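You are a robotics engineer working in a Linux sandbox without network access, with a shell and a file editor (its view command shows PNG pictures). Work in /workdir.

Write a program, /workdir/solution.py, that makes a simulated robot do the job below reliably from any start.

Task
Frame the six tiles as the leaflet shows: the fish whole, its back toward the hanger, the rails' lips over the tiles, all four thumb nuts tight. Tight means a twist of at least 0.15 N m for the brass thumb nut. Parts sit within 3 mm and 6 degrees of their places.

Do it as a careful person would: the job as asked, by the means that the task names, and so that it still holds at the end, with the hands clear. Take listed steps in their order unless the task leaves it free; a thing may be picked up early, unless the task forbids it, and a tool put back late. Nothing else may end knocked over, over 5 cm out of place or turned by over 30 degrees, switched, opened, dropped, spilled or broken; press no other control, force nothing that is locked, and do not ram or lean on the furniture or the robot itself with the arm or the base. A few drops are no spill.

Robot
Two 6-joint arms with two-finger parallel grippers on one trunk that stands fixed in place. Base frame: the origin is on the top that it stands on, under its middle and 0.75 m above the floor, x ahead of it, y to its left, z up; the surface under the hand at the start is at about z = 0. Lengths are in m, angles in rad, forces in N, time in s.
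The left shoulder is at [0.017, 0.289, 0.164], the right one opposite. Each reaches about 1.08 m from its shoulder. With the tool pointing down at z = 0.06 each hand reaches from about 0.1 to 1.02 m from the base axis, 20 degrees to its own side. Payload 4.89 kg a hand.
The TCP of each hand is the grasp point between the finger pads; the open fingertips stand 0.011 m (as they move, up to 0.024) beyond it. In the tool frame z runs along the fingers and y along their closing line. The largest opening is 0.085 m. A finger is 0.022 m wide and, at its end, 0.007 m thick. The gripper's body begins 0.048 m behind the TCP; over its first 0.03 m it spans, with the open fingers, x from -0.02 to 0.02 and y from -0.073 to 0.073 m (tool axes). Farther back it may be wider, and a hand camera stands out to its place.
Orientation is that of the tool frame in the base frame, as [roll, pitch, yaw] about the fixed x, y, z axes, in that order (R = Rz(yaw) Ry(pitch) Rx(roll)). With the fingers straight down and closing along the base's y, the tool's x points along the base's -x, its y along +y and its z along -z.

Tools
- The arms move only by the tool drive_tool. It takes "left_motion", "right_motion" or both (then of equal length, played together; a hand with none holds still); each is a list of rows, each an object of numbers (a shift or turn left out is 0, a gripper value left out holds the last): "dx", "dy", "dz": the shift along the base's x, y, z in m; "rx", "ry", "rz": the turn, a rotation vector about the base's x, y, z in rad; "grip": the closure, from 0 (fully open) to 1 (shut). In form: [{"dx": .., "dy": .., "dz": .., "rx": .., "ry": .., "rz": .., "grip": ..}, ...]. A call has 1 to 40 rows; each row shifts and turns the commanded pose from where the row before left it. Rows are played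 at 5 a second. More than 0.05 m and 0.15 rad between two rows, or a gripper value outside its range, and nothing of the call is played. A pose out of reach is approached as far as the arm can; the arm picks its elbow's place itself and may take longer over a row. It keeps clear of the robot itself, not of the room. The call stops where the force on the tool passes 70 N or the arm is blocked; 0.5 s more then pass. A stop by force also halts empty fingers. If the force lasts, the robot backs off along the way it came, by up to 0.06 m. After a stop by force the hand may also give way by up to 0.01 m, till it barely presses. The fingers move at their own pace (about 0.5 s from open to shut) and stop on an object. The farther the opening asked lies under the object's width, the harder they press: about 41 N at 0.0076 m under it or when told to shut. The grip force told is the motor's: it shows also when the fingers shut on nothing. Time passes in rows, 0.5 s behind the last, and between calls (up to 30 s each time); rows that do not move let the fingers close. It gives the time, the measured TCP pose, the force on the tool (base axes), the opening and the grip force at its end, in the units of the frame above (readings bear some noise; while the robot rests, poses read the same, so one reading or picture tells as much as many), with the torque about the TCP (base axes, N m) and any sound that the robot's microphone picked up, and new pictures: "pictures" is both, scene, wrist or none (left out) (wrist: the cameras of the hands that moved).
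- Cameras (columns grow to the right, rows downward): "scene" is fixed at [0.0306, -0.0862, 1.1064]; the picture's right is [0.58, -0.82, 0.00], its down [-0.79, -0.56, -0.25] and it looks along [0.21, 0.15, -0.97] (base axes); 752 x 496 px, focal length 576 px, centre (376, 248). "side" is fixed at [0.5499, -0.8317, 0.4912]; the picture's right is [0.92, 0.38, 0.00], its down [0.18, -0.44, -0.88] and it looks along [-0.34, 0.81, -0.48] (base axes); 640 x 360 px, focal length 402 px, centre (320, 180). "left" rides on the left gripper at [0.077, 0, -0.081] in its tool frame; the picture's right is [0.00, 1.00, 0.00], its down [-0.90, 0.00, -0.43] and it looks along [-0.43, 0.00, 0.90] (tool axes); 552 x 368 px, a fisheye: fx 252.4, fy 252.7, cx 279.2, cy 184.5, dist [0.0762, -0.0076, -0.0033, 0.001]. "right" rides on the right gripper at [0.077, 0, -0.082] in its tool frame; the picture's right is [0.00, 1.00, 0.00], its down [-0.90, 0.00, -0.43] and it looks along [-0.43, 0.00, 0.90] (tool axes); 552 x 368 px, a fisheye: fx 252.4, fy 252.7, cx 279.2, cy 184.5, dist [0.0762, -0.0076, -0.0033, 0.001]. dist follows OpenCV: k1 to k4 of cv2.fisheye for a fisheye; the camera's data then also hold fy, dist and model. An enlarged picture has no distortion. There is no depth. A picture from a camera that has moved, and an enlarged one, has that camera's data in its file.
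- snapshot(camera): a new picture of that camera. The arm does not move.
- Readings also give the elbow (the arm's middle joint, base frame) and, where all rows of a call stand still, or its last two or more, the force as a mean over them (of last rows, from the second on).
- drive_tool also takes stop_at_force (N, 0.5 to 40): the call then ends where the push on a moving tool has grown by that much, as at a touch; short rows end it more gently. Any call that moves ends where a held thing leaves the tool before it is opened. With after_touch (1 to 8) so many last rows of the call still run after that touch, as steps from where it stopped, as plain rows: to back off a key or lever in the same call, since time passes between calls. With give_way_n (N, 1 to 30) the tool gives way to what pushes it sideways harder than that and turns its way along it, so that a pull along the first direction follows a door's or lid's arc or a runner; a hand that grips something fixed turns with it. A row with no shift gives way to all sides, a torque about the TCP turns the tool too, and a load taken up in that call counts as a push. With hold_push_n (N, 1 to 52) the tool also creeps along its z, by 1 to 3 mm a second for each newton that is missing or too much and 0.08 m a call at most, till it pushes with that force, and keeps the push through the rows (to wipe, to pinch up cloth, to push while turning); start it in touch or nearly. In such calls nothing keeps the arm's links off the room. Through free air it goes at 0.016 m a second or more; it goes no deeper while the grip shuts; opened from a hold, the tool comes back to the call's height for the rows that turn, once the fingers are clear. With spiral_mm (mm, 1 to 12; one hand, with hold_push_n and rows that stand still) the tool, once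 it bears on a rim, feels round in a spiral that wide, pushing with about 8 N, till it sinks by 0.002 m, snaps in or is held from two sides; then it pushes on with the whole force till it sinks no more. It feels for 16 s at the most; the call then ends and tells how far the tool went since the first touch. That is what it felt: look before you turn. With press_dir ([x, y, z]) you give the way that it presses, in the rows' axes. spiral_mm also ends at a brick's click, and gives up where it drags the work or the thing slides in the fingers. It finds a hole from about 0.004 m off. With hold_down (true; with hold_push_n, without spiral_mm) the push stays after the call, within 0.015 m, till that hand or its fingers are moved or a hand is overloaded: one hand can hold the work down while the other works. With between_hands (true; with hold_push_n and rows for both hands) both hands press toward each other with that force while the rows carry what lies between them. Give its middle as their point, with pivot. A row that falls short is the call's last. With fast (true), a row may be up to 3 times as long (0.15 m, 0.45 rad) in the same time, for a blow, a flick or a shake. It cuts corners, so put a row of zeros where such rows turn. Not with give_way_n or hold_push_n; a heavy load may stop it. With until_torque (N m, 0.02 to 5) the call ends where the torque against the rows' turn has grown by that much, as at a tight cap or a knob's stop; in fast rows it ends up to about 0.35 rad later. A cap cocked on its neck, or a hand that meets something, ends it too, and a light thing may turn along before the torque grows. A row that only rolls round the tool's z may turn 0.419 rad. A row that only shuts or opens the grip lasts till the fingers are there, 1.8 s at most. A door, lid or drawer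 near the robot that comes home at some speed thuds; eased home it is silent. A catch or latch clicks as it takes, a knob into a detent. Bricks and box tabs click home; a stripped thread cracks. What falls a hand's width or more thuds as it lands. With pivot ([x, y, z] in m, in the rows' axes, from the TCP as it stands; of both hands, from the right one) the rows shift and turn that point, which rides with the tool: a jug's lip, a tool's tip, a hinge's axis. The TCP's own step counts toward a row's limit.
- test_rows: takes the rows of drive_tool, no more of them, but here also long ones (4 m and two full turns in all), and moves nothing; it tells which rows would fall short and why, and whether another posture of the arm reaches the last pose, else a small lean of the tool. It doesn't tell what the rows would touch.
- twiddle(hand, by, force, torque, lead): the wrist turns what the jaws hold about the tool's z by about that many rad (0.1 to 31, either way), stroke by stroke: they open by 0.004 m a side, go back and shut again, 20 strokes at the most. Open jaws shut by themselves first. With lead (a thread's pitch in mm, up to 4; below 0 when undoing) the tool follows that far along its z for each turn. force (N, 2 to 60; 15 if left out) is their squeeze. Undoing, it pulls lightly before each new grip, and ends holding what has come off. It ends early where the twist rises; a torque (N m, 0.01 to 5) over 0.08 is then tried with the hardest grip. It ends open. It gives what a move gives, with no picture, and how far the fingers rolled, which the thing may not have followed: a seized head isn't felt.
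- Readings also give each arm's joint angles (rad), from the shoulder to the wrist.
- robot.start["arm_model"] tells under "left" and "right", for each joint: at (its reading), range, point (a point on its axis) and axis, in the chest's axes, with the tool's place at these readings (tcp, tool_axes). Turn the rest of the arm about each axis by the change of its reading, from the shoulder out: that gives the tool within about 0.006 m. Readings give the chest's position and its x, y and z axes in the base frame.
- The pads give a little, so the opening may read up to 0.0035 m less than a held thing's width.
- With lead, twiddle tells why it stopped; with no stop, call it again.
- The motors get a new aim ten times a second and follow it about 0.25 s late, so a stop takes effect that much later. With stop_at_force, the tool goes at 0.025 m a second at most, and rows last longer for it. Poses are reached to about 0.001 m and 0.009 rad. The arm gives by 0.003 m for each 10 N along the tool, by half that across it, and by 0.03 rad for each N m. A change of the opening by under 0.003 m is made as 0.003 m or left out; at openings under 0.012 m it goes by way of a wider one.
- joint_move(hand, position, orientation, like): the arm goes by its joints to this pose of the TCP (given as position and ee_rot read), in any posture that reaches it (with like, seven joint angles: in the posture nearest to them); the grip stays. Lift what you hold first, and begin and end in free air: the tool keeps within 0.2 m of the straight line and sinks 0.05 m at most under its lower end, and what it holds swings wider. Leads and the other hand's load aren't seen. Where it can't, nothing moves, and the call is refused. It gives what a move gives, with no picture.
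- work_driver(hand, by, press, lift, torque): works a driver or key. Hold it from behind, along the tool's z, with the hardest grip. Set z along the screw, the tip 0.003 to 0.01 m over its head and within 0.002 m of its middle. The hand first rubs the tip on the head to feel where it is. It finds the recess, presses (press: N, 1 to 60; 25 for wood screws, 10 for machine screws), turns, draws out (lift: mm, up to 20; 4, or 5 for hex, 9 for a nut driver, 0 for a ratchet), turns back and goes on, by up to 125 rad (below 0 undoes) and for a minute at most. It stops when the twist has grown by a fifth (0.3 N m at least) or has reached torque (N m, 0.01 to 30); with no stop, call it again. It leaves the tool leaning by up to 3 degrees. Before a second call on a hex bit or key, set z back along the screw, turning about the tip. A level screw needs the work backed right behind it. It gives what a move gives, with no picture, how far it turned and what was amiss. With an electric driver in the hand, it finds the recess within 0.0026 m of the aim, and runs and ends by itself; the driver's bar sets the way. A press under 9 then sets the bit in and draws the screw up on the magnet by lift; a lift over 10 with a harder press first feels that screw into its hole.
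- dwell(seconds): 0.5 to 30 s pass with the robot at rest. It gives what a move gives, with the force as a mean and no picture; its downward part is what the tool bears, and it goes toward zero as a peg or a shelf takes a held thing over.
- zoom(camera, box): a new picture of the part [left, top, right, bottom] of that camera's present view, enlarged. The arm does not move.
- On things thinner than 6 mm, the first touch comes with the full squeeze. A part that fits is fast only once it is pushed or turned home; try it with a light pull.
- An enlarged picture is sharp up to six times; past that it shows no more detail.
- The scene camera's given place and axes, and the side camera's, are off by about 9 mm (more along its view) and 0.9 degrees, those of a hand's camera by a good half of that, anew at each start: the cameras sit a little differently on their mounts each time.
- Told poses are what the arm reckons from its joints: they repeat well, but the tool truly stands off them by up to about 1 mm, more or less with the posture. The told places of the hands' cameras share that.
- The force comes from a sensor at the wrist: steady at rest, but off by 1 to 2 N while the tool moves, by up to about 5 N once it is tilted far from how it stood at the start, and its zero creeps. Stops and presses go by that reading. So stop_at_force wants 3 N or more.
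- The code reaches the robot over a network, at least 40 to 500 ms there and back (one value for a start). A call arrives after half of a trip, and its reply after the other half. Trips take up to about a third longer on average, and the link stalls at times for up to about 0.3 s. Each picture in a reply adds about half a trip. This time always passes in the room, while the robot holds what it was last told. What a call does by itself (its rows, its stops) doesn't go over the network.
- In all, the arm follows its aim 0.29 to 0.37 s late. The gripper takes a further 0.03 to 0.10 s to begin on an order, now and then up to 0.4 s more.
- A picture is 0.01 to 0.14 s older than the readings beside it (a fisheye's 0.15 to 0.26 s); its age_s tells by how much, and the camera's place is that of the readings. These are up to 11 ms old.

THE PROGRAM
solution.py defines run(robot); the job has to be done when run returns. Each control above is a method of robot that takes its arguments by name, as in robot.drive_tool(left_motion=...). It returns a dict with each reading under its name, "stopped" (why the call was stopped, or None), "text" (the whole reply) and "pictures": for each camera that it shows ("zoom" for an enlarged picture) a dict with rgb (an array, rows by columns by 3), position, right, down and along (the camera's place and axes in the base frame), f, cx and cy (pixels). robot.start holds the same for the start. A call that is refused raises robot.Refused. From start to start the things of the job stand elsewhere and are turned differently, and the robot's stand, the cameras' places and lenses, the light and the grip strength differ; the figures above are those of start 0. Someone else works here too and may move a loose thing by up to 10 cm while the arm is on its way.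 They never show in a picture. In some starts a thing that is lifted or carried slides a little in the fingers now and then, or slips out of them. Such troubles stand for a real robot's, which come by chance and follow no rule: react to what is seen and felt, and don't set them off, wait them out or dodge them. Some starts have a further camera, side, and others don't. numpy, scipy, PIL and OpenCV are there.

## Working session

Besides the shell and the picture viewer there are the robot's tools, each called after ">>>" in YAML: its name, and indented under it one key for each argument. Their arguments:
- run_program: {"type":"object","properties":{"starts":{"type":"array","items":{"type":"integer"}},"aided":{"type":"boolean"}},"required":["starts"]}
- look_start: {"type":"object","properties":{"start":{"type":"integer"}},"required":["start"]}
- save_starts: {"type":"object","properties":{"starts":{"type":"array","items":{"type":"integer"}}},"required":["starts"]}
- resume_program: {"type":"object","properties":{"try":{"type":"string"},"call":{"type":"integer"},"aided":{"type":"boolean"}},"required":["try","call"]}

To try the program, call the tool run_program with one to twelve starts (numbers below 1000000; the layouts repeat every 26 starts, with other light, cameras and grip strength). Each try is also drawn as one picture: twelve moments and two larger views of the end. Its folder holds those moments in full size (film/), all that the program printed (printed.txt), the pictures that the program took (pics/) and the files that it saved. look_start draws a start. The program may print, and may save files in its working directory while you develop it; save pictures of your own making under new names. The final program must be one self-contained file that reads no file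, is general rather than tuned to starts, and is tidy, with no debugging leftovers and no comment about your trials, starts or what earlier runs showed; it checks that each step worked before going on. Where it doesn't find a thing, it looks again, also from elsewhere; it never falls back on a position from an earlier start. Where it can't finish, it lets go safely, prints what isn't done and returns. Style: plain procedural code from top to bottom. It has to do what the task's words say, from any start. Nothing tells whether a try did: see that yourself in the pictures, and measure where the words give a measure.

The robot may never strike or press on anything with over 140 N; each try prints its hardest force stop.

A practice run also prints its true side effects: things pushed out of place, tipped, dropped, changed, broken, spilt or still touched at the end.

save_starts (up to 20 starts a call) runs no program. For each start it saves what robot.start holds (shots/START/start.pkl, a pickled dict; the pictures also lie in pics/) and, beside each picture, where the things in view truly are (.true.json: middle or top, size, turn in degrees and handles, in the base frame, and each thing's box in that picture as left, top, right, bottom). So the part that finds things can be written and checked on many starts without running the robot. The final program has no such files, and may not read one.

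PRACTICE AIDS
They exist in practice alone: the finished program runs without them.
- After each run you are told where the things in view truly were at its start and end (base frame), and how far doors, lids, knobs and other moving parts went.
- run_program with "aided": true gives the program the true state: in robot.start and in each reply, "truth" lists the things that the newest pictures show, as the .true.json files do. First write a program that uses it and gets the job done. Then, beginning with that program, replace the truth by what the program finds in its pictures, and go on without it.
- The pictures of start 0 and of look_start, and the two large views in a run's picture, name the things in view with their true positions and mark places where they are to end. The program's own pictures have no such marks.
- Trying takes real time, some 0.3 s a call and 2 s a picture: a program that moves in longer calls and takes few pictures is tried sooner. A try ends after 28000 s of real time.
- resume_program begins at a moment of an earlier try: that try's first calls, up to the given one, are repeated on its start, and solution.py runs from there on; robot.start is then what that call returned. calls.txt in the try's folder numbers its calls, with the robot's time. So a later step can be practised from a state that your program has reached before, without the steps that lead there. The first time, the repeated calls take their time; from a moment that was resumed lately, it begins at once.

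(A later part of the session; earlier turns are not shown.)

```bash
cd /workdir; cat src/30_fit.py src/35_find.py
```

```text
# ---------------------------------------------------------------- pictures

def camera_pose(picture):
    pose = np.eye(4)
    axes = np.stack([picture["right"], picture["down"], picture["along"]], axis=1)
    pose[:3, :3] = Rotation.from_matrix(axes).as_matrix()
    pose[:3, 3] = picture["position"]
    return pose


def make_view(picture, correction, blockers=()):
    """A picture with its corrected camera pose and the (pose, shape) pairs that may hide things in it."""
    return {"rgb": picture["rgb"], "pose": camera_pose(picture) @ correction, "dist": picture.get("dist"),
            "f": np.array([picture["f"], picture.get("fy", picture["f"])]),
            "centre": np.array([picture["cx"], picture["cy"]]) - PIXEL_CENTRE, "blockers": list(blockers),
            "log": np.log(picture["rgb"].astype(np.float32) + 25.0)}


def pixels(view, points):
    """Where points, given in the camera's frame, show in the picture."""
    flat, depth = points[..., :2], points[..., 2]
    if view["dist"] is None:
        return view["centre"] + view["f"] * flat / np.maximum(depth, 1e-3)[..., None]
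    radius = np.maximum(np.linalg.norm(flat, axis=-1), 1e-9)
    angle = np.minimum(np.arctan2(radius, depth), 1.5)
    bent = angle * np.polyval([*view["dist"][::-1], 1.0], angle ** 2)
    return view["centre"] + view["f"] * flat * (bent / radius)[..., None]


def project(view, points):
    return pixels(view, moved(inv(view["pose"]), points))


def in_picture(view, uv, border=3):
    height, width = view["rgb"].shape[:2]
    inside = ((uv >= border) & (uv < [width - 1 - border, height - 1 - border])).all(axis=-1)
    if view["dist"] is not None:
        inside &= np.linalg.norm((uv - view["centre"]) / view["f"], axis=-1) < FISHEYE_RIM
    return inside


def sample(image, uv):
    uv = np.asarray(uv, np.float32)
    return cv2.remap(image, uv[..., 0], uv[..., 1], cv2.INTER_LINEAR, borderMode=cv2.BORDER_REPLICATE)


def hidden(points, eye, solids):
    """Which points the solids hide from the eye; all in the base frame."""
    result = np.zeros(len(points), bool)
    for pose, shape in solids:
        start = moved(inv(pose), points)
        ray = moved(inv(pose), eye) - start
        ray[np.abs(ray) < 1e-9] = 1e-9
        length = np.linalg.norm(ray, axis=1)
        for low, high in shape["boxes"]:
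            a, b = (low - start) / ray, (high - start) / ray
            enter, leave = np.minimum(a, b).max(axis=1), np.maximum(a, b).min(axis=1)
            result |= (np.minimum(leave, 1) - np.maximum(enter, 0)) * length > 0.3 * MM
        for x, y, radius, bottom, top in shape["posts"]:
            offset = start[:, :2] - (x, y)
            square = (ray[:, :2] ** 2).sum(axis=1)
            middle = -(offset * ray[:, :2]).sum(axis=1) / square
            half = np.sqrt(np.maximum(middle ** 2 - ((offset ** 2).sum(axis=1) - (0.97 * radius) ** 2) / square, 0))
            a, b = (bottom - start[:, 2]) / ray[:, 2], (top - start[:, 2]) / ray[:, 2]
            enter = np.maximum(np.maximum(middle - half, np.minimum(a, b)), 0)
            leave = np.minimum(np.minimum(middle + half, np.maximum(a, b)), 1)
            result |= (leave - enter) * length > 0.3 * MM
    return result


def seen(view, points, solids=()):
    return (in_picture(view, project(view, points))
            & ~hidden(points, view["pose"][:3, 3], view["blockers"] + list(solids)))


# ---------------------------------------------------------------- fitting a shape's edges to pictures

def points_along(lines, rings, thinning=1):
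    """Points on rings and on lines, given as (start, end, spacing, whether a rib); their directions; which are ribs."""
    points, directions, ribs = [], [], []
    for a, b, spacing, rib in lines:
        length = np.linalg.norm(b - a)
        count = max(2 // thinning, 1, int(length / spacing))
        points.append(a + np.outer((np.arange(count) + 0.5) / count, b - a))
        directions.append(np.tile((b - a) / length, (count, 1)))
        ribs.append(np.full(count, rib))
    for x, y, z, radius, count in rings:
        angle = np.linspace(0, 2 * np.pi, count // thinning, endpoint=False)
        points.append(np.stack([x + radius * np.cos(angle), y + radius * np.sin(angle), z + 0 * angle], axis=1))
        directions.append(np.stack([-np.sin(angle), np.cos(angle), 0 * angle], axis=1))
        ribs.append(np.zeros(len(angle), bool))
    return np.vstack(points), np.vstack(directions), np.concatenate(ribs)


def edge_samples(view, shape, pose):
    """Points on the shape's visible edges, the edges' directions and which of them are thin ribs."""
    eye = moved(inv(pose), view["pose"][:3, 3])
    lines = [(a, b, 3 * MM, False) for a, b in shape["lines"]] + [(a, b, 3 * MM, True) for a, b in shape["ribs"]]
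    for x, y, radius, bottom, top in shape["posts"]:
        away = np.hypot(eye[0] - x, eye[1] - y)
        for side in (-1, 1) if away > 0.02 else ():
            angle = np.arctan2(eye[1] - y, eye[0] - x) + side * np.arccos(radius / away)
            foot = [x + radius * np.cos(angle), y + radius * np.sin(angle)]
            lines.append((np.array([*foot, bottom]), np.array([*foot, top]), 1.2 * MM, False))
    points, directions, ribs = points_along(lines, shape["rings"])
    keep = seen(view, moved(pose, points), [(pose, shape)])
    return points[keep], directions[keep], ribs[keep]


def edge_profiles(view, to_camera, points, directions, ribs, reach):
    """The edge strength along each sample's normal, up to reach (m) to either side."""
    in_camera = moved(to_camera, points)
    uv = pixels(view, in_camera)
    along = pixels(view, moved(to_camera, points + 0.1 * MM * directions)) - uv
    along /= np.maximum(np.linalg.norm(along, axis=1, keepdims=True), 1e-9)
    normal = along[:, ::-1] * [-1, 1]
    scale = view["f"][0] / np.linalg.norm(in_camera, axis=1) * MM
    unit = max(1.0, 0.15 * np.median(scale))
    half = int(np.ceil(2 * reach / MM * np.median(scale) / unit)) + 10
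    offsets = np.arange(-half, half + 1) * unit / 2
    spots = uv[:, None] + offsets[None, :, None] * normal[:, None]
    colours = np.mean([sample(view["log"], spots + t * unit * along[:, None]) for t in (-2, -1, 0, 1, 2)], axis=0)
    strength = np.linalg.norm(gaussian_filter1d(colours, 1.6, axis=1, order=1), axis=2) * 2
    if ribs.any():
        width = max(2.0, 1.8 * np.median(scale) / unit)
        grey = colours[ribs, :, 2] - colours[ribs, :, 0]
        strength[ribs] = np.maximum(-gaussian_filter1d(grey, width, axis=1, order=2), 0) * width ** 2
    return {"uv": uv, "normal": normal, "scale": scale, "offsets": offsets, "strength": strength, "unit": unit}


def nearest_edges(profiles, reach):
    """For each sample the offset (pixels) of the best edge near it, and that edge's strength."""
    strength, offsets = profiles["strength"], profiles["offsets"]
    before, middle, after = strength[:, :-2], strength[:, 1:-1], strength[:, 2:]
    spread = np.maximum(reach / MM * profiles["scale"], 1.2)[:, None]
    peaks = np.where((middle >= before) & (middle > after), middle, 0)
    best = (np.sqrt(peaks) * np.exp(-(offsets[1:-1] / spread) ** 2)).argmax(axis=1)
    row = np.arange(len(best))
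    bend = np.minimum(before[row, best] - 2 * middle[row, best] + after[row, best], -1e-9)
    shift = np.clip(0.5 * (before[row, best] - after[row, best]) / bend, -0.5, 0.5)
    return offsets[best + 1] + shift * (offsets[1] - offsets[0]), peaks[row, best]


def fit_edges(views, shape, place, spreads, reaches=REACHES):
    """Finds the numbers x for which place(x, view), the shape's pose, lays its edges on those in the views.

    Spreads tell how far each number is expected to lie from zero. Gives x and the share of edges that were met:
    of those along the shape or those across it, whichever is less, and the stricter the smaller the last reach is.
    """
    spreads = np.asarray(spreads, float)
    x = np.zeros(len(spreads))
    share = 0.0
    for reach in reaches:
        slopes, misses, trusts, tolerances, ways = [], [], [], [], []
        for view in views:
            points, directions, ribs = edge_samples(view, shape, place(x, view))
            if len(points) < 8:
                continue
            from_base = inv(view["pose"])
            profiles = edge_profiles(view, from_base @ place(x, view), points, directions, ribs, 2 * reach * MM)
            offset, strength = nearest_edges(profiles, reach * MM)
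            shifted = [pixels(view, moved(from_base @ place(x + step, view), points)) for step in 1e-5 * np.eye(len(x))]
            slope = ((np.array(shifted) - profiles["uv"]) * profiles["normal"]).sum(axis=2).T / 1e-5
            slopes.append(slope / profiles["scale"][:, None])
            misses.append(offset / profiles["scale"])
            trusts.append(np.clip((strength - 0.012) / 0.03, 0, 1))
            tolerances.append(np.maximum(0.75 * reach, 0.8 / profiles["scale"]))
            ways.append(directions[:, :2] ** 2 + directions[:, 2:] ** 2)
        if not slopes:
            return x, 0.0
        slope, miss, trust, tolerance, way = (np.concatenate(a) for a in (slopes, misses, trusts, tolerances, ways))
        step = np.zeros(len(x))
        for _ in range(6):
            weight = trust / (1 + ((miss - slope @ step) / (0.4 * max(reach, 0.5))) ** 2) ** 2 / EDGE_NOISE ** 2
            normal = slope.T @ (slope * weight[:, None]) + np.diag(spreads ** -2)
            step = np.linalg.solve(normal, slope.T @ (weight * miss) - x / spreads ** 2)
        x = x + step
        met = (np.abs(miss - slope @ step) < tolerance) * np.minimum(2 * trust, 1)
        share = float(((met @ way + 8 * met.mean()) / (way.sum(axis=0) + 8)).min())
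    return x, share


def search_edges(views, shape, pose, reach, turn):
    """The pose, up to reach (m) and turn (rad) from the given one, at which the shape's edges meet most contrast."""
    size = max(np.abs(np.array(shape["outline"])).max(), 0.01)
    grid = reach / 7
    shifts = np.linspace(-reach, reach, 15)
    turns = np.linspace(-turn, turn, 2 * min(int(np.ceil(turn * size / grid)), 6) + 1)
    steps = np.stack(np.meshgrid(shifts, shifts, turns), axis=-1).reshape(-1, 3)
    score = np.zeros(len(steps))
    for view in views:
        points, directions, ribs = edge_samples(view, shape, pose)
        if len(points) < 8:
            continue
        to_camera = inv(view["pose"]) @ pose
        profiles = edge_profiles(view, to_camera, points, directions, ribs, 1.5 * reach + turn * size)
        spacing = profiles["unit"] / 2
        blur = max(0.4 * grid / MM * np.median(profiles["scale"]) / spacing, 0.5)
        strength = gaussian_filter1d(np.minimum(profiles["strength"], 0.1), blur, axis=1)
        shifted = [pixels(view, moved(to_camera @ pose_at(a, b, 0, c), points)) for a, b, c in 1e-5 * np.eye(3)]
        slope = ((np.array(shifted) - profiles["uv"]) * profiles["normal"]).sum(axis=2) / 1e-5
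        index = np.rint((steps @ slope - profiles["offsets"][0]) / spacing).astype(int)
        score += strength[np.arange(len(points)), np.clip(index, 0, strength.shape[1] - 1)].sum(axis=1)
    x, y, yaw = steps[np.argmax(score - 1e-3 * np.linalg.norm(steps, axis=1))]
    return pose @ pose_at(x, y, 0, yaw)


def fit_pose(views, shape, pose, spreads, reach=0.0, turn=0.0, reaches=REACHES):
    """Refines a pose in all six ways, after a search along the shape's own plane if reach is given."""
    if reach:
        pose = search_edges(views, shape, pose, reach, turn)
    x, share = fit_edges(views, shape, lambda x, view: pose @ small_move(x), spreads, reaches)
    return pose @ small_move(x), share

# ---------------------------------------------------------------- finding things in a picture

def lattice(low, high, step):
    """The middles of the cells that cover a rectangle, as rows along x."""
    xs, ys = (np.arange(a + step / 2, b, step) for a, b in zip(low, high))
    return np.stack(np.meshgrid(xs, ys), axis=-1)


def colours_at(view, pose, flat, z):
    """The log colours at these points of a pose's plane, and which of the points the view shows."""
    points = moved(pose, np.concatenate([flat, np.full((*flat.shape[:-1], 1), z)], axis=-1))
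    shown = seen(view, points.reshape(-1, 3)).reshape(flat.shape[:-1])
    return sample(view["log"], project(view, points)), shown


def from_above(view, area, z):
    """What the view shows of an area, redrawn from straight above: the cells' places, their colours, which are shown."""
    coarse = lattice(*area, 0.01)
    eye = view["pose"][:3, 3]
    steep = np.linalg.norm(coarse - eye[:2], axis=-1) < eye[2] * np.tan(STEEPEST_SLANT)
    coarse = coarse[colours_at(view, np.eye(4), coarse, z)[1] & steep]
    if len(coarse) < 4:
        return None
    flat = lattice(coarse.min(axis=0) - 0.01, coarse.max(axis=0) + 0.01, GRAIN)
    points = np.dstack([flat, np.full(flat.shape[:2], z)])
    quarters = [(x * GRAIN / 4, y * GRAIN / 4, 0) for x, y in product((-1, 1), repeat=2)]
    colours = np.mean([sample(view["log"], project(view, points + quarter)) for quarter in quarters], axis=0)
    return flat, colours, colours_at(view, np.eye(4), flat, z)[1]


def best_matches(flat, field, stencils, count, spacing):
    """The scores and poses at which the stencils, one for each turn, match the field best; none closer than spacing."""
    size = max(len(stencil) for stencil in stencils.values()) // 2
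    room = [fft.next_fast_len(max(n + size, 2 * size + 1)) for n in field.shape]
    spectrum = fft.fft2(field.astype(np.complex64), room)
    scores = [np.roll(fft.ifft2(spectrum * fft.fft2(stencil.astype(np.complex64), room).conj()).real, size, axis=(0, 1))
              [:len(flat), :flat.shape[1]] for stencil in stencils.values()]
    best, turns = np.max(scores, axis=0), np.array(list(stencils))[np.argmax(scores, axis=0)]
    matches = []
    for _ in range(count):
        peak = np.unravel_index(best.argmax(), best.shape)
        matches.append((float(best[peak]), pose_at(*flat[peak], 0, turns[peak])))
        best[np.linalg.norm(flat - flat[peak], axis=-1) < spacing] = -1
    return matches


def edge_field(colours, shown):
    """Each cell's edge direction as a complex number of twice its angle, near 1 in size where the edge is clear."""
    smooth = cv2.GaussianBlur(colours, (0, 0), 0.7)
    field = ((np.gradient(smooth, axis=1) + 1j * np.gradient(smooth, axis=0)) ** 2).sum(axis=2)
    return field * cv2.erode(shown.astype(np.uint8), np.ones((3, 3))) / (np.abs(field) + 0.03 ** 2)


@cache
def outline_stencils(kind):
    """The edge field that a kind's outline makes, for each of its turns."""
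    low, high = SHAPES[kind]["outline"][:, :2] @ [1, 1j]
    half = (high - low) / 2
    if kind == "nut":
        normals = np.exp(2j * np.pi * np.arange(48) / 48)
        points, turns = half.real * normals, [0.0]
    else:
        corners = [half, -half.conjugate(), -half, half.conjugate()]
        sides = [np.linspace(corners[i - 1], corners[i], int(abs(corners[i] - corners[i - 1]) / MM)) for i in range(4)]
        points = np.concatenate(sides)
        normals = np.concatenate([np.full(len(side), 1j ** i) for i, side in enumerate(sides)])
        turns = np.arange(0, np.pi / (2 if kind == "tile" else 1), 1.5 * GRAIN / abs(half))
    size = int(abs(half) / GRAIN) + 1
    stencils = {turn: np.zeros((2 * size + 1, 2 * size + 1), complex) for turn in turns}
    for turn, stencil in stencils.items():
        cells = np.rint(points * np.exp(1j * turn) / GRAIN) + size * (1 + 1j)
        np.add.at(stencil, (cells.imag.astype(int), cells.real.astype(int)), (normals * np.exp(1j * turn)) ** 2 / len(points))
    return stencils


def pattern_of(face):
    """A face without its grain and without the slow shading that glare leaves on it."""
    return cv2.GaussianBlur(face, (0, 0), 1.5) - cv2.GaussianBlur(face, (0, 0), 7)


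@cache
def tile_faces():
    """Each tile's face at one cell a millimetre, cut from the leaflet's picture."""
    def dots(points):
        return np.rint((np.array(points) + [72, 48]) * 8).astype(np.int32)

    picture = np.zeros((96 * 8, 144 * 8, 3), np.uint8)
    corners = {colour: (column * 48 + 48, row * 24 + 24) for colour, (column, row) in TILE_PLACES.items()}
    for colour, (x, y) in corners.items():
        picture[8 * y:8 * (y + 48), 8 * x:8 * (x + 48)] = PAINTS[colour]
    for outline in FISH_FINS + [FISH_BACK + [(x, -y) for x, y in FISH_BACK[::-1]]]:
        cv2.fillPoly(picture, [dots(outline)], PAINTS["white"])
        cv2.polylines(picture, [dots(outline)], True, PAINTS["line"], 7)
    for middle, radius, paint in [(spot, 24, "spot") for spot in FISH_SPOTS] + [(FISH_EYE, 31, "line")]:
        cv2.circle(picture, dots(middle).tolist(), radius, PAINTS[paint], -1)
    picture = np.log(cv2.resize(picture, (144, 96), interpolation=cv2.INTER_AREA).astype(np.float32) + 25)
    return {colour: pattern_of(picture[y + 2:y + 46, x + 2:x + 46]) for colour, (x, y) in corners.items()}


def correlation(a, b):
    a, b = a - a.mean(axis=0), b - b.mean(axis=0)
    return float((a * b).sum() / np.sqrt((a * a).sum() * (b * b).sum() + 1e-9))


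def fit_flat(view, kind, pose, reach=3 * MM):
    """Refines the pose of a thing that lies flat."""
    turn = 0.0 if kind == "nut" else reach / np.abs(SHAPES[kind]["outline"]).max()
    return fit_pose([view], SHAPES[kind], pose, [reach, reach, 0.7 * MM, 0.004, 0.004, max(turn, 1e-4)], reach, turn)


def stands_out(view, kind, pose, weights, strip):
    """How well a mix of the colours follows a part's silhouette in a strip of its plane."""
    eye, z = view["pose"][:3, 3], SHAPES[kind]["outline"][1, 2] - 2 * MM
    flat = lattice(*np.sort(strip, axis=0), MM)
    colours, shown = colours_at(view, pose, flat, z)
    points = moved(pose, np.c_[flat[shown], np.full(shown.sum(), z)])
    covered = hidden(points + 0.2 * (points - eye), eye, [(pose, SHAPES[kind])])
    return correlation(colours[shown] @ weights, 1.0 * covered) if shown.mean() > 0.5 else 0.0


def read_tile(view, pose):
    face, shown = colours_at(view, pose, lattice([-22 * MM] * 2, [22 * MM] * 2, MM), 10 * MM)
    if shown.mean() < 0.6:
        return 0.0, None, pose
    face = pattern_of(face)
    match, colour, turn = max((correlation(face[shown], np.rot90(known, -turn)[shown]), colour, turn)
                              for colour, known in tile_faces().items() for turn in range(4))
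    return match, colour, pose @ pose_at(yaw=turn * np.pi / 2)


def read_rail(view, kind, pose):
    ways = [pose @ pose_at(yaw=turn) @ pose_at(0, -GRIPS[kind][0]) for turn in (0, np.pi)]
    pose, share = max((fit_flat(view, kind, way, 7 * MM) for way in ways), key=lambda fit: fit[1])
    end = SHAPES[kind]["outline"][1, 0]
    ends = [[(side * (end - 0.028), -0.019), (side * (end + 0.012), 0.023)] for side in (-1, 1)]
    return share * min(stands_out(view, kind, pose, [-1, -1, -1], strip) for strip in ends), None, pose


def read_nut(view, pose):
    circle = np.exp(2j * np.pi * np.arange(16) / 16) * [[1.2 * MM], [7 * MM]]
    hole, face = colours_at(view, pose, np.stack([circle.real, circle.imag], axis=-1), 14 * MM)[0].mean(axis=(1, 2))
    return stands_out(view, "nut", pose, [0, 1, -1], [[-0.022] * 2, [0.022] * 2]) * (face - hole > 0.1), None, pose


def read_part(view, kind, pose):
    """Judges what lies at a matched outline: how like that kind it is, its colour, and its pose the right way round."""
    if "rail" in kind:
        return read_rail(view, kind, pose)
    pose = fit_flat(view, kind, pose)[0]
    return read_tile(view, pose) if kind == "tile" else read_nut(view, pose)


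def has_hanger(view, pose):
    """Whether there is brass where the hanger of a board at this pose would be, and none to either side of it."""
    patches = [colours_at(view, pose, lattice((x - 0.007, 0.078), (x + 0.007, 0.09), MM), 0.01) for x in (0, -0.035, 0.035)]
    brass = [np.median(colours @ [0, 1, -1]) for colours, _ in patches]
    return patches[0][1].mean() > 0.5 and brass[0] - np.median(brass[1:]) > 0.15 and brass[0] > max(brass[1:]) + 0.05


def same_way_round(pose):
    """A board's pose, turned by half a turn if that brings it nearer to the one last known."""
    return pose @ pose_at(yaw=np.pi * (abs(yaw_of(inv(cell["board"]) @ pose)) > np.pi / 2))


def find_board(view, area, certainty):
    """The board's pose, by its outline and its brass hanger, or None."""
    plan = from_above(view, area, BOARD_TOP)
    if plan is None:
        return None
    score, pose = best_matches(plan[0], edge_field(*plan[1:]), outline_stencils("board"), 1, 0)[0]
    if score < certainty:
        return None
    hung = [way for way in (pose, pose @ pose_at(yaw=np.pi)) if has_hanger(view, way)]
    if len(hung) == 1:
        return hung[0]
    return None if cell["board"] is None else same_way_round(pose)


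def find_leaflet(view):
    """The pose of the leaflet's foot, where a pale sheet rises from the wood, or None."""
    plan = from_above(view, BENCH + [(0.3, 0), (0.05, 0)], 0.0)
    if plan is None:
        return None
    flat, colours, shown = plan
    paleness = np.clip(colours @ [-1, 0, 1] - np.median((colours @ [-1, 0, 1])[shown]), 0, 0.25) * shown / 0.25
    cells, stencils = lattice([-0.261] * 2, [0.261] * 2, GRAIN), {}
    for turn in np.radians(np.arange(-114, -65, 2)):
        x, y = np.moveaxis(cells @ pose_at(yaw=turn)[:2, :2], -1, 0)
        sheet = (abs(x) < LEAFLET[0] / 2) & (y > 0) & (y < 0.03)
        around = (abs(x) < LEAFLET[0] / 2 + 0.04) & (abs(y) < 0.03) & ~sheet
        stencils[turn] = sheet / sheet.sum() - around / around.sum()
    score, pose = best_matches(flat, paleness, stencils, 1, 0)[0]
    return pose if score > 0.3 else None
```

```bash
cd /workdir; cat src/37_stray.py src/40_motion.py src/50_plan.py
```

```text
# ---------------------------------------------------------------- finding a part that lies anyhow
# Many poses are tried at once, given as arrays of rotation matrices and of the part's middles.

@cache
def sparse_edges(kind):
    """Points on a part's edges, from its middle; the edges' directions; and which of them show in each of the OUTLOOKS."""
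    shape = SHAPES[kind]
    points, directions, _ = points_along([(a, b, 14 * MM, False) for a, b in shape["lines"]], shape["rings"], 4)
    if kind == "nut":
        knurl = points_along([], [(0, 0, 9.5 * MM, 12 * MM, 12)])[0]
        points, directions = np.vstack([points, knurl]), np.vstack([directions, np.tile([0, 0, 1], (12, 1))])
    middle = shape["outline"].mean(axis=0)
    shown = [~hidden(points, middle + 0.2 * outlook, [(np.eye(4), shape)]) for outlook in OUTLOOKS]
    return np.float32(points - middle), np.float32(directions), np.array(shown)


def evidence(view, kind, place, reach, grain):
    """A view redrawn on the bench round a place: its edge field, weakened at known things' edges, and the kind's tint."""
    flat, known = lattice(*area_round(place, reach), grain), [(cell["board"], assembly())] + solids(cell["parts"])
    blur = 0.3 * grain * view["f"][0] / np.linalg.norm(view["pose"][:3, 3] - place[:3, 3])
    colours, shown = colours_at(dict(view, log=cv2.GaussianBlur(view["log"], (0, 0), blur)), np.eye(4), flat, 0.0)
    eye, explained = view["pose"][:3, 3], np.zeros(shown.shape, np.uint8)
    for pose, shape in known:
        rays = moved(pose, edge_samples(dict(view, blockers=known), shape, pose)[0]) - eye
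        for x, y in np.rint((eye[:2] - rays[:, :2] * eye[2] / rays[:, 2:] - flat[0, 0]) / grain).astype(int):
            cv2.circle(explained, (x, y), 1, 1, -1)
    field = edge_field(colours, shown) * (1 - 0.5 * explained)
    tint = np.where(shown, np.clip((colours - np.median(colours[shown], axis=0)) @ TINTS[kind], 0, 1), 0.5)
    return np.float32(eye), np.float32((eye[:2] - flat[0, 0]) / grain), grain, np.float32(np.dstack([field.real, field.imag, tint]))


def agreement(clues, kind, turns, middles):
    """How well the evidence of several views agrees with a part at each pose; edges of one direction alone count little."""
    points, directions, shown = sparse_edges(kind)
    turns, middles = np.float32(turns), np.float32(middles)
    x, y, z = (turns @ points.T + middles[..., None]).transpose(1, 0, 2)
    dx, dy, dz = (turns @ directions.T).transpose(1, 0, 2)
    met = full = tint = 0.0
    for eye, foot, grain, field in clues:
        weight = shown[(np.einsum("nij,ni->nj", turns, eye - middles) @ OUTLOOKS.T).argmax(axis=1)]
        slant_x, slant_y = (x - eye[0]) / (z - eye[2]), (y - eye[1]) / (z - eye[2])
        cells = np.dstack([foot[0] - slant_x * (eye[2] / grain), foot[1] - slant_y * (eye[2] / grain)])
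        found = sample(field, cells)
        way = weight * (dx - slant_x * dz + 1j * (dy - slant_y * dz)) ** 2
        size = np.abs(way) + 1e-6
        match = -(found[..., 0] * way.real + found[..., 1] * way.imag)
        met += match.sum(axis=1) - 0.7 * np.abs((match / size * way).sum(axis=1))
        full += size.sum(axis=1) - 0.7 * np.abs(way.sum(axis=1))
        tint += sample(field[..., 2], 0.6 * cells[:, ::4] + 0.4 * cells.mean(axis=1, keepdims=True)).mean(axis=1)
    return met / full + 0.4 * tint / len(clues) - 20 * np.maximum(-z.min(axis=1) - 3 * MM, 0)


def fittest(clues, kind, turns, middles, blur):
    """From each row of poses the one that agrees best with the evidence, blurred by that much (m); and their scores."""
    soft = [(eye, foot, grain, cv2.GaussianBlur(field, (0, 0), blur / grain)) for eye, foot, grain, field in clues]
    scores = agreement(soft, kind, turns.reshape(-1, 3, 3), middles.reshape(-1, 3)).reshape(middles.shape[:2])
    best = np.arange(len(scores)), scores.argmax(axis=1)
    return turns[best], middles[best], scores[best]


def climb(clues, kind, turns, middles, first, last):
    """Improves poses by ever smaller random steps, dropping the worst as it goes. Gives the middles' poses, best first."""
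    generator, size = np.random.default_rng(0), np.ptp(SHAPES[kind]["outline"], axis=0)
    for step in np.geomspace(first, last, 14):
        shifts, tilts = generator.normal(0, step, (2, len(turns), 30, 3)) * np.linspace(0, 1, 30)[:, None]
        tilts = Rotation.from_rotvec(tilts.reshape(-1, 3) / np.linalg.norm(size / 2 * (1 - np.eye(3)), axis=1)).as_matrix()
        turns, middles, scores = fittest(clues, kind, turns[:, None] @ tilts.reshape(-1, 30, 3, 3), middles[:, None] + shifts,
                                         0.3 * MM + step / 2)
        kept = np.argsort(-scores)[:int(0.9 * len(scores))]
        turns, middles = turns[kept], middles[kept]
    return [small_move([*middle, *turn]) for middle, turn in zip(middles, Rotation.from_matrix(turns).as_rotvec())]


def distinct(poses, points, spacing):
    """The poses in turn, but for those that put all of the points within spacing of where an earlier one does."""
    taken = []
    for pose in poses:
        if all(np.linalg.norm(moved(pose, points) - earlier, axis=1).max() > spacing for earlier in taken):
            taken.append(moved(pose, points))
            yield pose


def middle_of(kind):
    return pose_at(*SHAPES[kind]["outline"].mean(axis=0))


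def known_already(point):
    return from_things(np.r_[point, 0.0], things()) < -3 * MM


def rough_poses(views, kind, place):
    """Where round a place the middle of a part of this kind may lie, the likeliest first, from many poses drawn by lot."""
    clues = [evidence(view, kind, place, STRAY_REACH + 0.1, GRAIN) for view in views]
    generator, half, seeds = np.random.default_rng(0), np.ptp(SHAPES[kind]["outline"], axis=0) / 2, []
    for spread in (0.1, 0.3, 1.0) * 8:
        tilts = generator.normal(0, spread * np.minimum(0.03 / half[1::-1], 2), (9000, 2))
        turns = Rotation.from_euler("xyz", np.c_[tilts, generator.uniform(0, 2 * np.pi, 9000)]).as_matrix()
        middles = np.c_[place[:2, 3] + generator.normal(0, STRAY_REACH / 3, (9000, 2)),
                        np.abs(turns[:, 2]) @ half + generator.uniform(-3 * MM, FRAME_TOP, 9000)]
        seeds.append(fittest(clues, kind, turns.reshape(25, -1, 3, 3), middles.reshape(25, -1, 3), 3 * MM)[:2])
    poses = climb(clues, kind, *map(np.concatenate, zip(*seeds)), 5 * MM, MM)
    return distinct((pose for pose in poses if not known_already(pose[:3, 3])), [(0, 0, 0)], 0.025)


def exact_pose(views, kind, rough):
    """A part's pose near a rough one of its middle, which may be rolled or turned wrongly; and the share of edges met."""
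    shape, generator = SHAPES[kind], np.random.default_rng(0)
    radius = np.linalg.norm(shape["outline"][1, :2])
    clues = [evidence(view, kind, rough, radius + 0.06, MM) for view in views]
    turns = rough[:3, :3] @ Rotation.from_euler("ZX", list(product((0, np.pi), np.arange(24) * np.pi / 12)) * 12).as_matrix()
    poses = climb(clues, kind, turns, rough[:3, 3] + generator.normal(0, 4 * MM, (len(turns), 3)), 5 * MM, 0.5 * MM)
    marks = [(0, 0, -0.015), (0, 0, 0.015)] if kind == "nut" else outline_corners(shape, inv(middle_of(kind)))
    spreads = [2 * MM] * 3 + [0.15, 2 * MM / radius, 1e-4 if kind == "nut" else 2 * MM / radius]
    return max((fit_pose(views, shape, pose @ inv(middle_of(kind)), spreads) for pose in islice(distinct(poses, marks, 4 * MM), 6)),
               key=lambda fit: fit[1])


def way_up(views, pose, colour):
    """A tile's pose turned to where its face is: the side that shows its piece of the picture, else the less seen one.

    Gives None if it shows another tile's.
    """
    sides = [pose, pose @ small_move([0, 0, 10 * MM, np.pi, 0, 0])]
    facing = [[side[:3, 2] @ (view["pose"][:3, 3] - side[:3, 3]) for view in views] for side in sides]
    reads = [read_tile(view, side) for side, fronts in zip(sides, facing) for view, front in zip(views, fronts) if front > 0.03]
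    match, shown, turned = max(reads, key=lambda read: read[0], default=(0.0, None, pose))
    if match > 0.55:
        return turned if shown == colour else None
    return sides[np.argmin(np.max(facing, axis=1))]

# ---------------------------------------------------------------- moving
# A hand's frame has z up the fingers, y along the closing line and the camera on its -x side.
# A spot is (x, y, z, yaw, lean, roll): the TCP, and the hand's turns about its z (as the wrist is wound), y and x.

def call(name, **arguments):
    reply = getattr(cell["robot"], name)(**arguments)
    cell["moving"] = name == "drive_tool"
    if "left_position" in reply:
        cell["reading"] = reply
    return reply


def hand_pose(hand):
    pose = np.eye(4)
    pose[:3, :3] = Rotation.from_euler("xyz", cell["reading"][hand + "_ee_rot"]).as_matrix() @ TOOL_TO_HAND
    pose[:3, 3] = cell["reading"][hand + "_position"]
    return pose


def spot_at(x=0.0, y=0.0, z=0.0, yaw=0.0, lean=0.0, roll=0.0):
    return np.array([x, y, z, yaw, lean, roll], float)


def pose_of(spot):
    return pose_at(*spot[:4]) @ small_move([0, 0, 0, 0, spot[4], 0]) @ small_move([0, 0, 0, spot[5], 0, 0])


def spot_for(pose, near_yaw):
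    return spot_at(*pose[:3, 3], near_yaw + wrapped(yaw_of(pose) - near_yaw), -np.arcsin(pose[2, 0]), np.arctan2(*pose[2, 1:3]))


def spot_of(hand):
    joints = cell["reading"][hand + "_joint angles"]
    return spot_for(hand_pose(hand), INWARD[hand] * (joints[0] - joints[6]))


def at_height(spot, z):
    """The spot drawn back or pushed on to this height: along the fingers, or more steeply if they lie very flat."""
    along = pose_of(spot)[:3, 2]
    return spot + spot_at(*along[:2] / max(along[2], 0.7), 1) * (z - spot[2])


def gap_of(hand):
    return cell["reading"][hand + "_finger_gap"]


def closure(gap):
    return float(np.clip(1 - gap / FULL_GAP, 0, 1))


def on_grid(step):
    """The arm's aim moves in whole steps, so a move made of whole steps ends nearest to where it should."""
    return np.round(np.asarray(step) / AIM_STEP) * AIM_STEP


def turn_between(start, end):
    return Rotation.from_matrix(end[:3, :3] @ start[:3, :3].T).as_rotvec()


def row_of(shift, turn):
    return dict(zip(("dx", "dy", "dz", "rx", "ry", "rz"), map(float, [*shift, *turn])))


def rows_along(start, spots, pace=0.045, turn_pace=0.14):
    rows, here = [], np.array(start, float)
    for spot in spots:
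        step = on_grid(spot - here)
        count = int(np.ceil(max(np.linalg.norm(step[:3]) / pace, np.hypot(abs(step[3]) + abs(step[5]), step[4]) / turn_pace)))
        for _ in range(count):
            rows.append(row_of(step[:3] / count, turn_between(pose_of(here), pose_of(here + step / count))))
            here += step / count
    return rows


def play(hand, rows, **options):
    """Plays any number of rows. Gives the reason if they were stopped."""
    for first in range(0, len(rows), 40):
        reply = call("drive_tool", **{hand + "_motion": rows[first:first + 40]}, **options)
        if reply["stopped"]:
            return reply["stopped"]
    return None


def move(hand, *spots, gap=None, pace=0.045, **options):
    rows = rows_along(spot_of(hand), spots, pace) or [{}]
    if gap is not None:
        rows[0]["grip"] = closure(gap)
    return play(hand, rows, **options)


def set_gap(hand, gap):
    play(hand, [{"grip": closure(gap)}])


def settle(hand, spot):
    """Brings the hand as near to the spot as its steps allow."""
    for _ in range(3):
        miss = np.r_[spot[:3] - spot_of(hand)[:3], turn_between(hand_pose(hand), pose_of(spot))]
        if (np.abs(miss / AIM_STEP) < [0.6, 0.6, 0.8, 0.8, 0.8, 0.6]).all():
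            return
        miss = on_grid(miss)
        count = int(np.ceil(max(np.linalg.norm(miss[:3]) / 0.015, np.linalg.norm(miss[3:]) / 0.1)))
        if play(hand, [row_of(miss[:3] / count, miss[3:] / count)] * count):
            return


# ---------------------------------------------------------------- looking

def framing(camera, points):
    """The box around these points in the camera's present picture."""
    lens = dict(cell["lens"][camera])
    if camera in HANDS:
        lens["pose"] = hand_pose(camera) @ cell["mount"][camera]
    lens["pose"] = lens["pose"] @ cell["correction"][camera]
    uv = project(lens, points)
    size = np.array(lens["rgb"].shape[1::-1])
    low = np.clip(uv.min(axis=0) - 4, 0, size - 30)
    high = np.clip(uv.max(axis=0) + 4, low + 30, size)
    return [int(n) for n in (*low, *high)]


def view_from(camera, picture, load):
    if camera not in HANDS:
        return make_view(picture, cell["correction"][camera])
    hand = camera_pose(picture) @ inv(cell["mount"][camera])
    blockers = [(hand, gripper_shape(gap_of(camera)))] + ([(hand @ load[1], load[0])] if load else [])
    view = make_view(picture, cell["correction"][camera], blockers)
    view["hand"] = hand
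    return view


def look(camera, points=None, load=None):
    """A new view, once the arms are at rest: enlarged on these points, or else the whole picture."""
    if cell["moving"]:
        call("dwell", seconds=0.5)
    if points is None:
        return view_from(camera, call("snapshot", camera=camera)["pictures"][camera], load)
    return view_from(camera, call("zoom", camera=camera, box=framing(camera, points))["pictures"]["zoom"], load)


def begin(robot):
    cell.clear()
    cell.update(robot=robot, reading=robot.start, lens={}, mount={}, correction={}, hands=[], parts=[], board=None,
                leaflet=None, moving=False, failures=[], steps=leaflet_steps(), mislaid=None, mishap=False)
    for camera, picture in robot.start["pictures"].items():
        cell["lens"][camera] = make_view(picture, np.eye(4))
        cell["correction"][camera] = np.eye(4)
    for hand in HANDS:
        cell["mount"][hand] = inv(hand_pose(hand)) @ cell["lens"][hand]["pose"]

# ---------------------------------------------------------------- keeping clear
# Arms, pole and loads are stood in for by balls: rows of (x, y, z, radius). A load is a shape and its pose in the hand.

def other(hand):
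    return HANDS[1 - HANDS.index(hand)]


def chain(a, b, radius, count):
    """Balls along the line from a to b, which may hold many lines."""
    centres = a[..., None, :] + np.linspace(0, 1, count)[:, None] * (b - a)[..., None, :]
    return np.concatenate([centres, np.full((*centres.shape[:-1], 1), radius)], axis=-1)


def up_the_hand(yaw, lean, roll):
    level = np.exp(1j * yaw) * (np.sin(lean) * np.cos(roll) - 1j * np.sin(roll))
    return np.stack([level.real, level.imag, np.cos(lean) * np.cos(roll)], axis=-1)


def polar_of(hand, spots):
    """Spots as (the arm's heading, the wrist's distance from the arm's base, its height, its winding, lean, roll)."""
    yaw, lean, roll = np.moveaxis(spots[..., 3:], -1, 0)
    wrist = spots[..., :3] + HAND_LENGTH * up_the_hand(yaw, lean, roll)
    offset = wrist[..., :2] - ARM_BASE[hand]
    distance = np.maximum(np.linalg.norm(offset, axis=-1), WRIST_ASIDE + MM)
    heading = wrapped(np.arctan2(offset[..., 1], offset[..., 0]) - INWARD[hand] * np.arcsin(WRIST_ASIDE / distance))
    return np.stack([heading, distance, wrist[..., 2], yaw - heading, lean, roll], axis=-1)


def spots_from_polar(hand, polar):
    heading, distance, z, winding, lean, roll = np.moveaxis(np.asarray(polar, float), -1, 0)
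    bearing = heading + INWARD[hand] * np.arcsin(WRIST_ASIDE / distance)
    x, y = ARM_BASE[hand]
    wrist = np.stack([x + distance * np.cos(bearing), y + distance * np.sin(bearing), z], axis=-1)
    tcp = wrist - HAND_LENGTH * up_the_hand(winding + heading, lean, roll)
    return np.concatenate([tcp, np.stack([winding + heading, lean, roll], axis=-1)], axis=-1)


def arm_balls(hand, spots):
    """For each spot the balls of the arm's trunk end (base to elbow) and wrist end, and whether all are in reach."""
    heading, distance, z, winding, lean, roll = polar_of(hand, spots).T
    ahead = np.stack([np.cos(heading), np.sin(heading), 0 * z], axis=1)
    aside = INWARD[hand] * np.stack([-np.sin(heading), np.cos(heading), 0 * z], axis=1)
    up = np.array([0, 0, 1.0])
    tip = np.arctan2(*up_the_hand(winding, lean, roll).T[::2])
    link = np.cos(tip)[:, None] * ahead - np.sin(tip)[:, None] * up
    out, rise = np.sqrt(distance ** 2 - WRIST_ASIDE ** 2) - 0.1 * np.cos(tip), z + 0.1 * np.sin(tip) - 0.164
    span = np.hypot(out, rise)
    slope = np.arctan2(out, rise) - np.arccos(np.clip((0.425 ** 2 + span ** 2 - 0.392 ** 2) / (0.85 * span), -1, 1))
    hub = np.array([*ARM_BASE[hand], 0.164]) + 0 * ahead
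    elbow = hub + 0.425 * (np.sin(slope)[:, None] * ahead + np.cos(slope)[:, None] * up)
    wrist = hub + out[:, None] * ahead + rise[:, None] * up
    trunk_end = [chain(hub - 0.15 * up, hub - 0.13 * up, 0.074, 2), chain(hub - 0.09 * up, hub + 0.015 * up, 0.062, 4),
                 chain(hub + 0.05 * aside, hub + 0.165 * aside, 0.065, 4),
                 chain(hub + 0.138 * aside, elbow + 0.138 * aside, 0.055, 11),
                 chain(elbow + 0.01 * aside, elbow + 0.15 * aside, 0.06, 4)]
    wrist_end = [chain(elbow + 0.007 * aside, wrist + 0.007 * aside, 0.043, 12),
                 chain(wrist - 0.015 * aside, wrist + WRIST_ASIDE * aside, 0.043, 5),
                 chain(wrist + WRIST_ASIDE * aside - 0.025 * link, wrist + WRIST_ASIDE * aside + 0.1 * link, 0.043, 5)]
    reached = (abs(heading) < 2.9) & (abs(winding) < WRIST_RANGE) & (span > 0.16) & (span < 0.795) & (distance > 0.22)
    return np.concatenate(trunk_end, axis=1), np.concatenate(wrist_end, axis=1), bool(reached.all())


def hand_balls(spots, gap, load=None):
    """For each spot the balls of the gripper, its camera and the load."""
    half, tip = gap / MM / 2, -fingertip_drop(gap) / MM
    balls = [(0, 0, z, 42) for z in (90, 120, 150, 180, 210, 240, 270)]
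    balls += [(-80, 0, 97, 22), (-84, 0, 117, 22), (-55, 0, 120, 14), (49, 0, 85, 19), (49, 0, 115, 19)]
    for side in (-1, 1):
        balls += [(x, side * (half + 3.5), tip + 3.5, 3.5) for x in (-8, 0, 8)]
        balls += [(x, side * (half + 5), tip + 12, 5.5) for x in (-6, 6)]
        balls += [(x, side * (half + 8), tip + 23, 8.5) for x in (-4, 4)]
        balls += [(0, side * (half + 9), tip + 36, 14), (0, side * (half * 0.8 + 22), 32, 18),
                  (0, side * (half * 0.3 + 42), 60, 21)]
    balls = np.array(balls, float) * MM
    if load is not None:
        (left, front, _), (right, back, top) = load[0]["outline"]
        radius, middle = 1.2 * top / 2 + 2 * MM, top / 2
        lines = [chain(np.array([left + middle, y, middle]), np.array([right - middle, y, middle]), radius,
                       1 + int((right - left) / 0.022)) for y in (front + middle, back - middle)]
        balls = np.vstack([balls] + [np.c_[moved(load[1], line[:, :3]), line[:, 3]] for line in lines])
    centres = spots[:, None, :3] + balls[:, :3] @ Rotation.from_euler("ZYX", spots[:, 3:]).inv().as_matrix()
    return np.concatenate([centres, np.broadcast_to(balls[:, 3:], (*centres.shape[:2], 1))], axis=-1)


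@cache
def whole_arm(hand, *spot):
    spots = np.array([spot])
    return np.concatenate([*arm_balls(hand, spots)[:2], hand_balls(spots, FULL_GAP)], axis=1)[0]


def between(balls, others):
    """The least gap between two sets of balls."""
    balls = balls.reshape(-1, 4)
    return float((cdist(balls[:, :3], others[:, :3]) - balls[:, 3:] - others[:, 3]).min())


def from_other_arm(hand, balls, idle):
    """The gap to the other arm at its idle spot, or else parked where it leaves most room; ample gaps count alike."""
    gap = -1.0
    for spot in parking_spots(other(hand)) if idle is None else [idle]:
        gap = max(gap, between(balls, whole_arm(other(hand), *spot)) - ARMS_APART)
        if gap > AMPLE:
            return AMPLE
    return gap


def from_things(balls, things):
    """The least gap between balls and things, given as (pose, shape) pairs."""
    balls = balls.reshape(-1, 4)
    return min([1.0] + [float((from_box(moved(inv(pose), balls[:, :3]), box) - balls[:, 3]).min())
                        for pose, shape in things for box in shape["bulk"]])


def from_leaflet(balls):
    """The least gap to the leaflet's stand, a wedge under the sloping sheet, and to the wall behind it."""
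    if cell["leaflet"] is None:
        return 1.0
    balls = balls.reshape(-1, 4)
    x, y, z = moved(inv(cell["leaflet"]), balls[:, :3]).T
    width, depth, height = LEAFLET
    beyond = np.stack([np.abs(x) - width / 2, (z * depth - y * height) / np.hypot(depth, height)])
    beyond[1] = np.maximum(beyond[1], z - height)
    wedge = np.linalg.norm(np.maximum(beyond, 0), axis=0) + np.minimum(beyond.max(axis=0), 0)
    wall = cell["leaflet"][0, 3] + WALL_BEHIND_LEAFLET - balls[:, 0]
    return float((np.minimum(wedge, wall) - balls[:, 3]).min())


def from_outskirts(balls):
    """The least gap to the space over the bench's far corners and ends, where other people's things stand."""
    return float(min((from_box(balls[..., :3], box) - balls[..., 3]).min() for box in OUTSKIRTS))


def clearance(hand, spots, gap, load=None, idle=None, travelling=False):
    """How far the arm keeps from the room, itself and the other arm; below 0 if it can't."""
    spots = np.atleast_2d(spots)
    trunk_end, wrist_end, reached = arm_balls(hand, spots)
    if not reached:
        return -1.0
    gripper = hand_balls(spots, gap, load)
    arm = np.concatenate([trunk_end, wrist_end, gripper], axis=1)
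    own = np.linalg.norm(gripper[:, :, None, :3] - trunk_end[:, None, :, :3], axis=-1)
    return float(min((own - gripper[:, :, None, 3] - trunk_end[:, None, :, 3]).min(), between(arm, POLE),
                     from_leaflet(arm), from_outskirts(gripper) + 0.015 if travelling else 1.0,
                     from_other_arm(hand, arm, idle)))


def aloft(spot, gap, load=None):
    """The spot drawn back to the lowest height at which the hand may travel there."""
    for z in TRAVEL_HEIGHTS:
        raised = at_height(spot, max(z, spot[2]))
        if from_outskirts(hand_balls(raised[None], gap, load)) > 0:
            break
    return raised


def leg(hand, start, end, swung):
    """Closely spaced spots from start to end, in a straight line or swung round the arm's base."""
    a, b = (polar_of(hand, start), polar_of(hand, end)) if swung else (start, end)
    length = np.linalg.norm((b - a)[:3] * ([max(a[1], b[1]), 1, 1] if swung else 1))
    count = int(np.ceil(max(length / 0.04, np.abs(end - start)[3:].sum() / 0.125, 1)))
    line = a + np.linspace(0, 1, count + 1)[1:, None] * (b - a)
    return spots_from_polar(hand, line) if swung else line


def find_path(hand, start, goal, gap, load=None, idle=None):
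    """Spots that lead from start to goal with room to spare, or None. A cramped start is left the roomiest way."""
    def room(spots):
        return clearance(hand, spots, gap, load, idle, travelling=True)

    if room(goal) < 0:
        return None
    generator = np.random.default_rng(0)
    routes = [[goal]] + [[via, goal] for via in parking_spots(hand)[:3] if load is None]
    routes += [[np.array([*goal[:2], start[2], *goal[3:]]), goal], [np.array([*start[:2], goal[2], *start[3:]]), goal]]
    for _ in range(120):
        vias = []
        for share in np.sort(generator.uniform(-0.2, 1.2, generator.integers(1, 3))):
            via = start + np.clip(share + [0, 0, 0, *generator.normal(0, 0.5, 3)], 0, 1) * (goal - start)
            via[:2] += generator.normal(0, 0.1, 2)
            via[2] = generator.choice([via[2], via[2] + 0.04, max(start[2], goal[2]), via[2] + 0.12 * (load is None)])
            vias.append(via)
        routes.append(vias + [goal])
    routes.sort(key=lambda route: np.linalg.norm(np.diff([start, *route], axis=0) * SPOT_SCALE * [1, 1, 2, 1, 1, 1], axis=1).sum())
    least = min(room(start), room(goal))
    for need in (min(0.02, least - 0.002), min(0.006, least - 0.003)):
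        for route, swung in product(routes, (False, True)):
            path = np.vstack([leg(hand, a, b, swung) for a, b in zip([start, *route], route)])
            if path[:, 2].min() < min(start[2], goal[2]) - 0.003:
                continue
            if room(path[::-4]) >= need and room(path) >= need and room(path[min(2, len(path) - 1):]) >= 0:
                return path
    return None


def path_to(hand, goal, gap, load, idle):
    """A clear path from where the hand is, which first lifts it to the travel height, or None."""
    widest = max(gap, gap_of(hand))
    lifted = aloft(spot_of(hand), widest, load)
    path = find_path(hand, lifted, goal, widest, load, idle)
    return None if path is None else [lifted, *path]


def follow(hand, path, **options):
    """Takes the hand along a path, and tells whether it got to the end."""
    if path is None or move(hand, *path, **options):
        return False
    if 0.003 < np.abs((spot_of(hand) - path[-1]) * SPOT_SCALE).max() < 0.04:
        move(hand, path[-1])
    return bool(np.abs((spot_of(hand) - path[-1]) * SPOT_SCALE).max() < 0.004)


@cache
def parking_spots(hand):
    """Spots where an idle arm may wait, turned outward by these angles, the handiest first."""
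    return [spots_from_polar(hand, [-INWARD[hand] * np.radians(angle), distance, PARKING_HEIGHT + HAND_LENGTH, 0, 0, 0])
            for angle, distance in ((65, 0.36), (100, 0.36), (30, 0.33), (130, 0.33), (160, 0.3), (-30, 0.3))]


def park(hand, spot):
    if np.allclose(spot_of(hand), spot, atol=0.01):
        return True
    return follow(hand, path_to(hand, spot, 0, None, spot_of(other(hand))))


def idle_places(hand, spots, gap, load=None):
    """Where the other arm may wait while this one is at these spots: its present spot first, if that will do."""
    places = [spot_of(other(hand))] + parking_spots(other(hand))
    rooms = [clearance(hand, spots, gap, load, place) for place in places]
    return [places[number] for number in np.argsort(-np.round(rooms, 3), kind="stable") if rooms[number] > 0.001]


def travel(hand, goal, gap, load=None, later=()):
    """Takes the hand to the goal, and tells whether it got there. An empty hand takes on the gap on its way.

    The other arm is first moved to where it leaves room, for the spots that come later as well if it can.
    """
    places = idle_places(hand, np.array([goal, *later]), gap, load) or idle_places(hand, goal[None], gap, load)
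    for place in places[:3]:
        path = path_to(hand, goal, gap, load, place)
        if path is None:
            continue
        if park(other(hand), place):
            return follow(hand, path, pace=CARRYING_PACE) if load else follow(hand, path, gap=gap)
        if load is None and park(hand, parking_spots(hand)[0]) and park(other(hand), place):
            return follow(hand, path_to(hand, goal, gap, None, place), gap=gap)
    return False


def windings(hand, pose):
    """The spots for this pose of the hand, one for each way the wrist can be wound."""
    spots = [spot_for(pose, yaw_of(pose) + turns * 2 * np.pi) for turns in (-1, 0, 1)]
    return [spot for spot in spots if abs(polar_of(hand, spot)[3]) < WRIST_RANGE]
```

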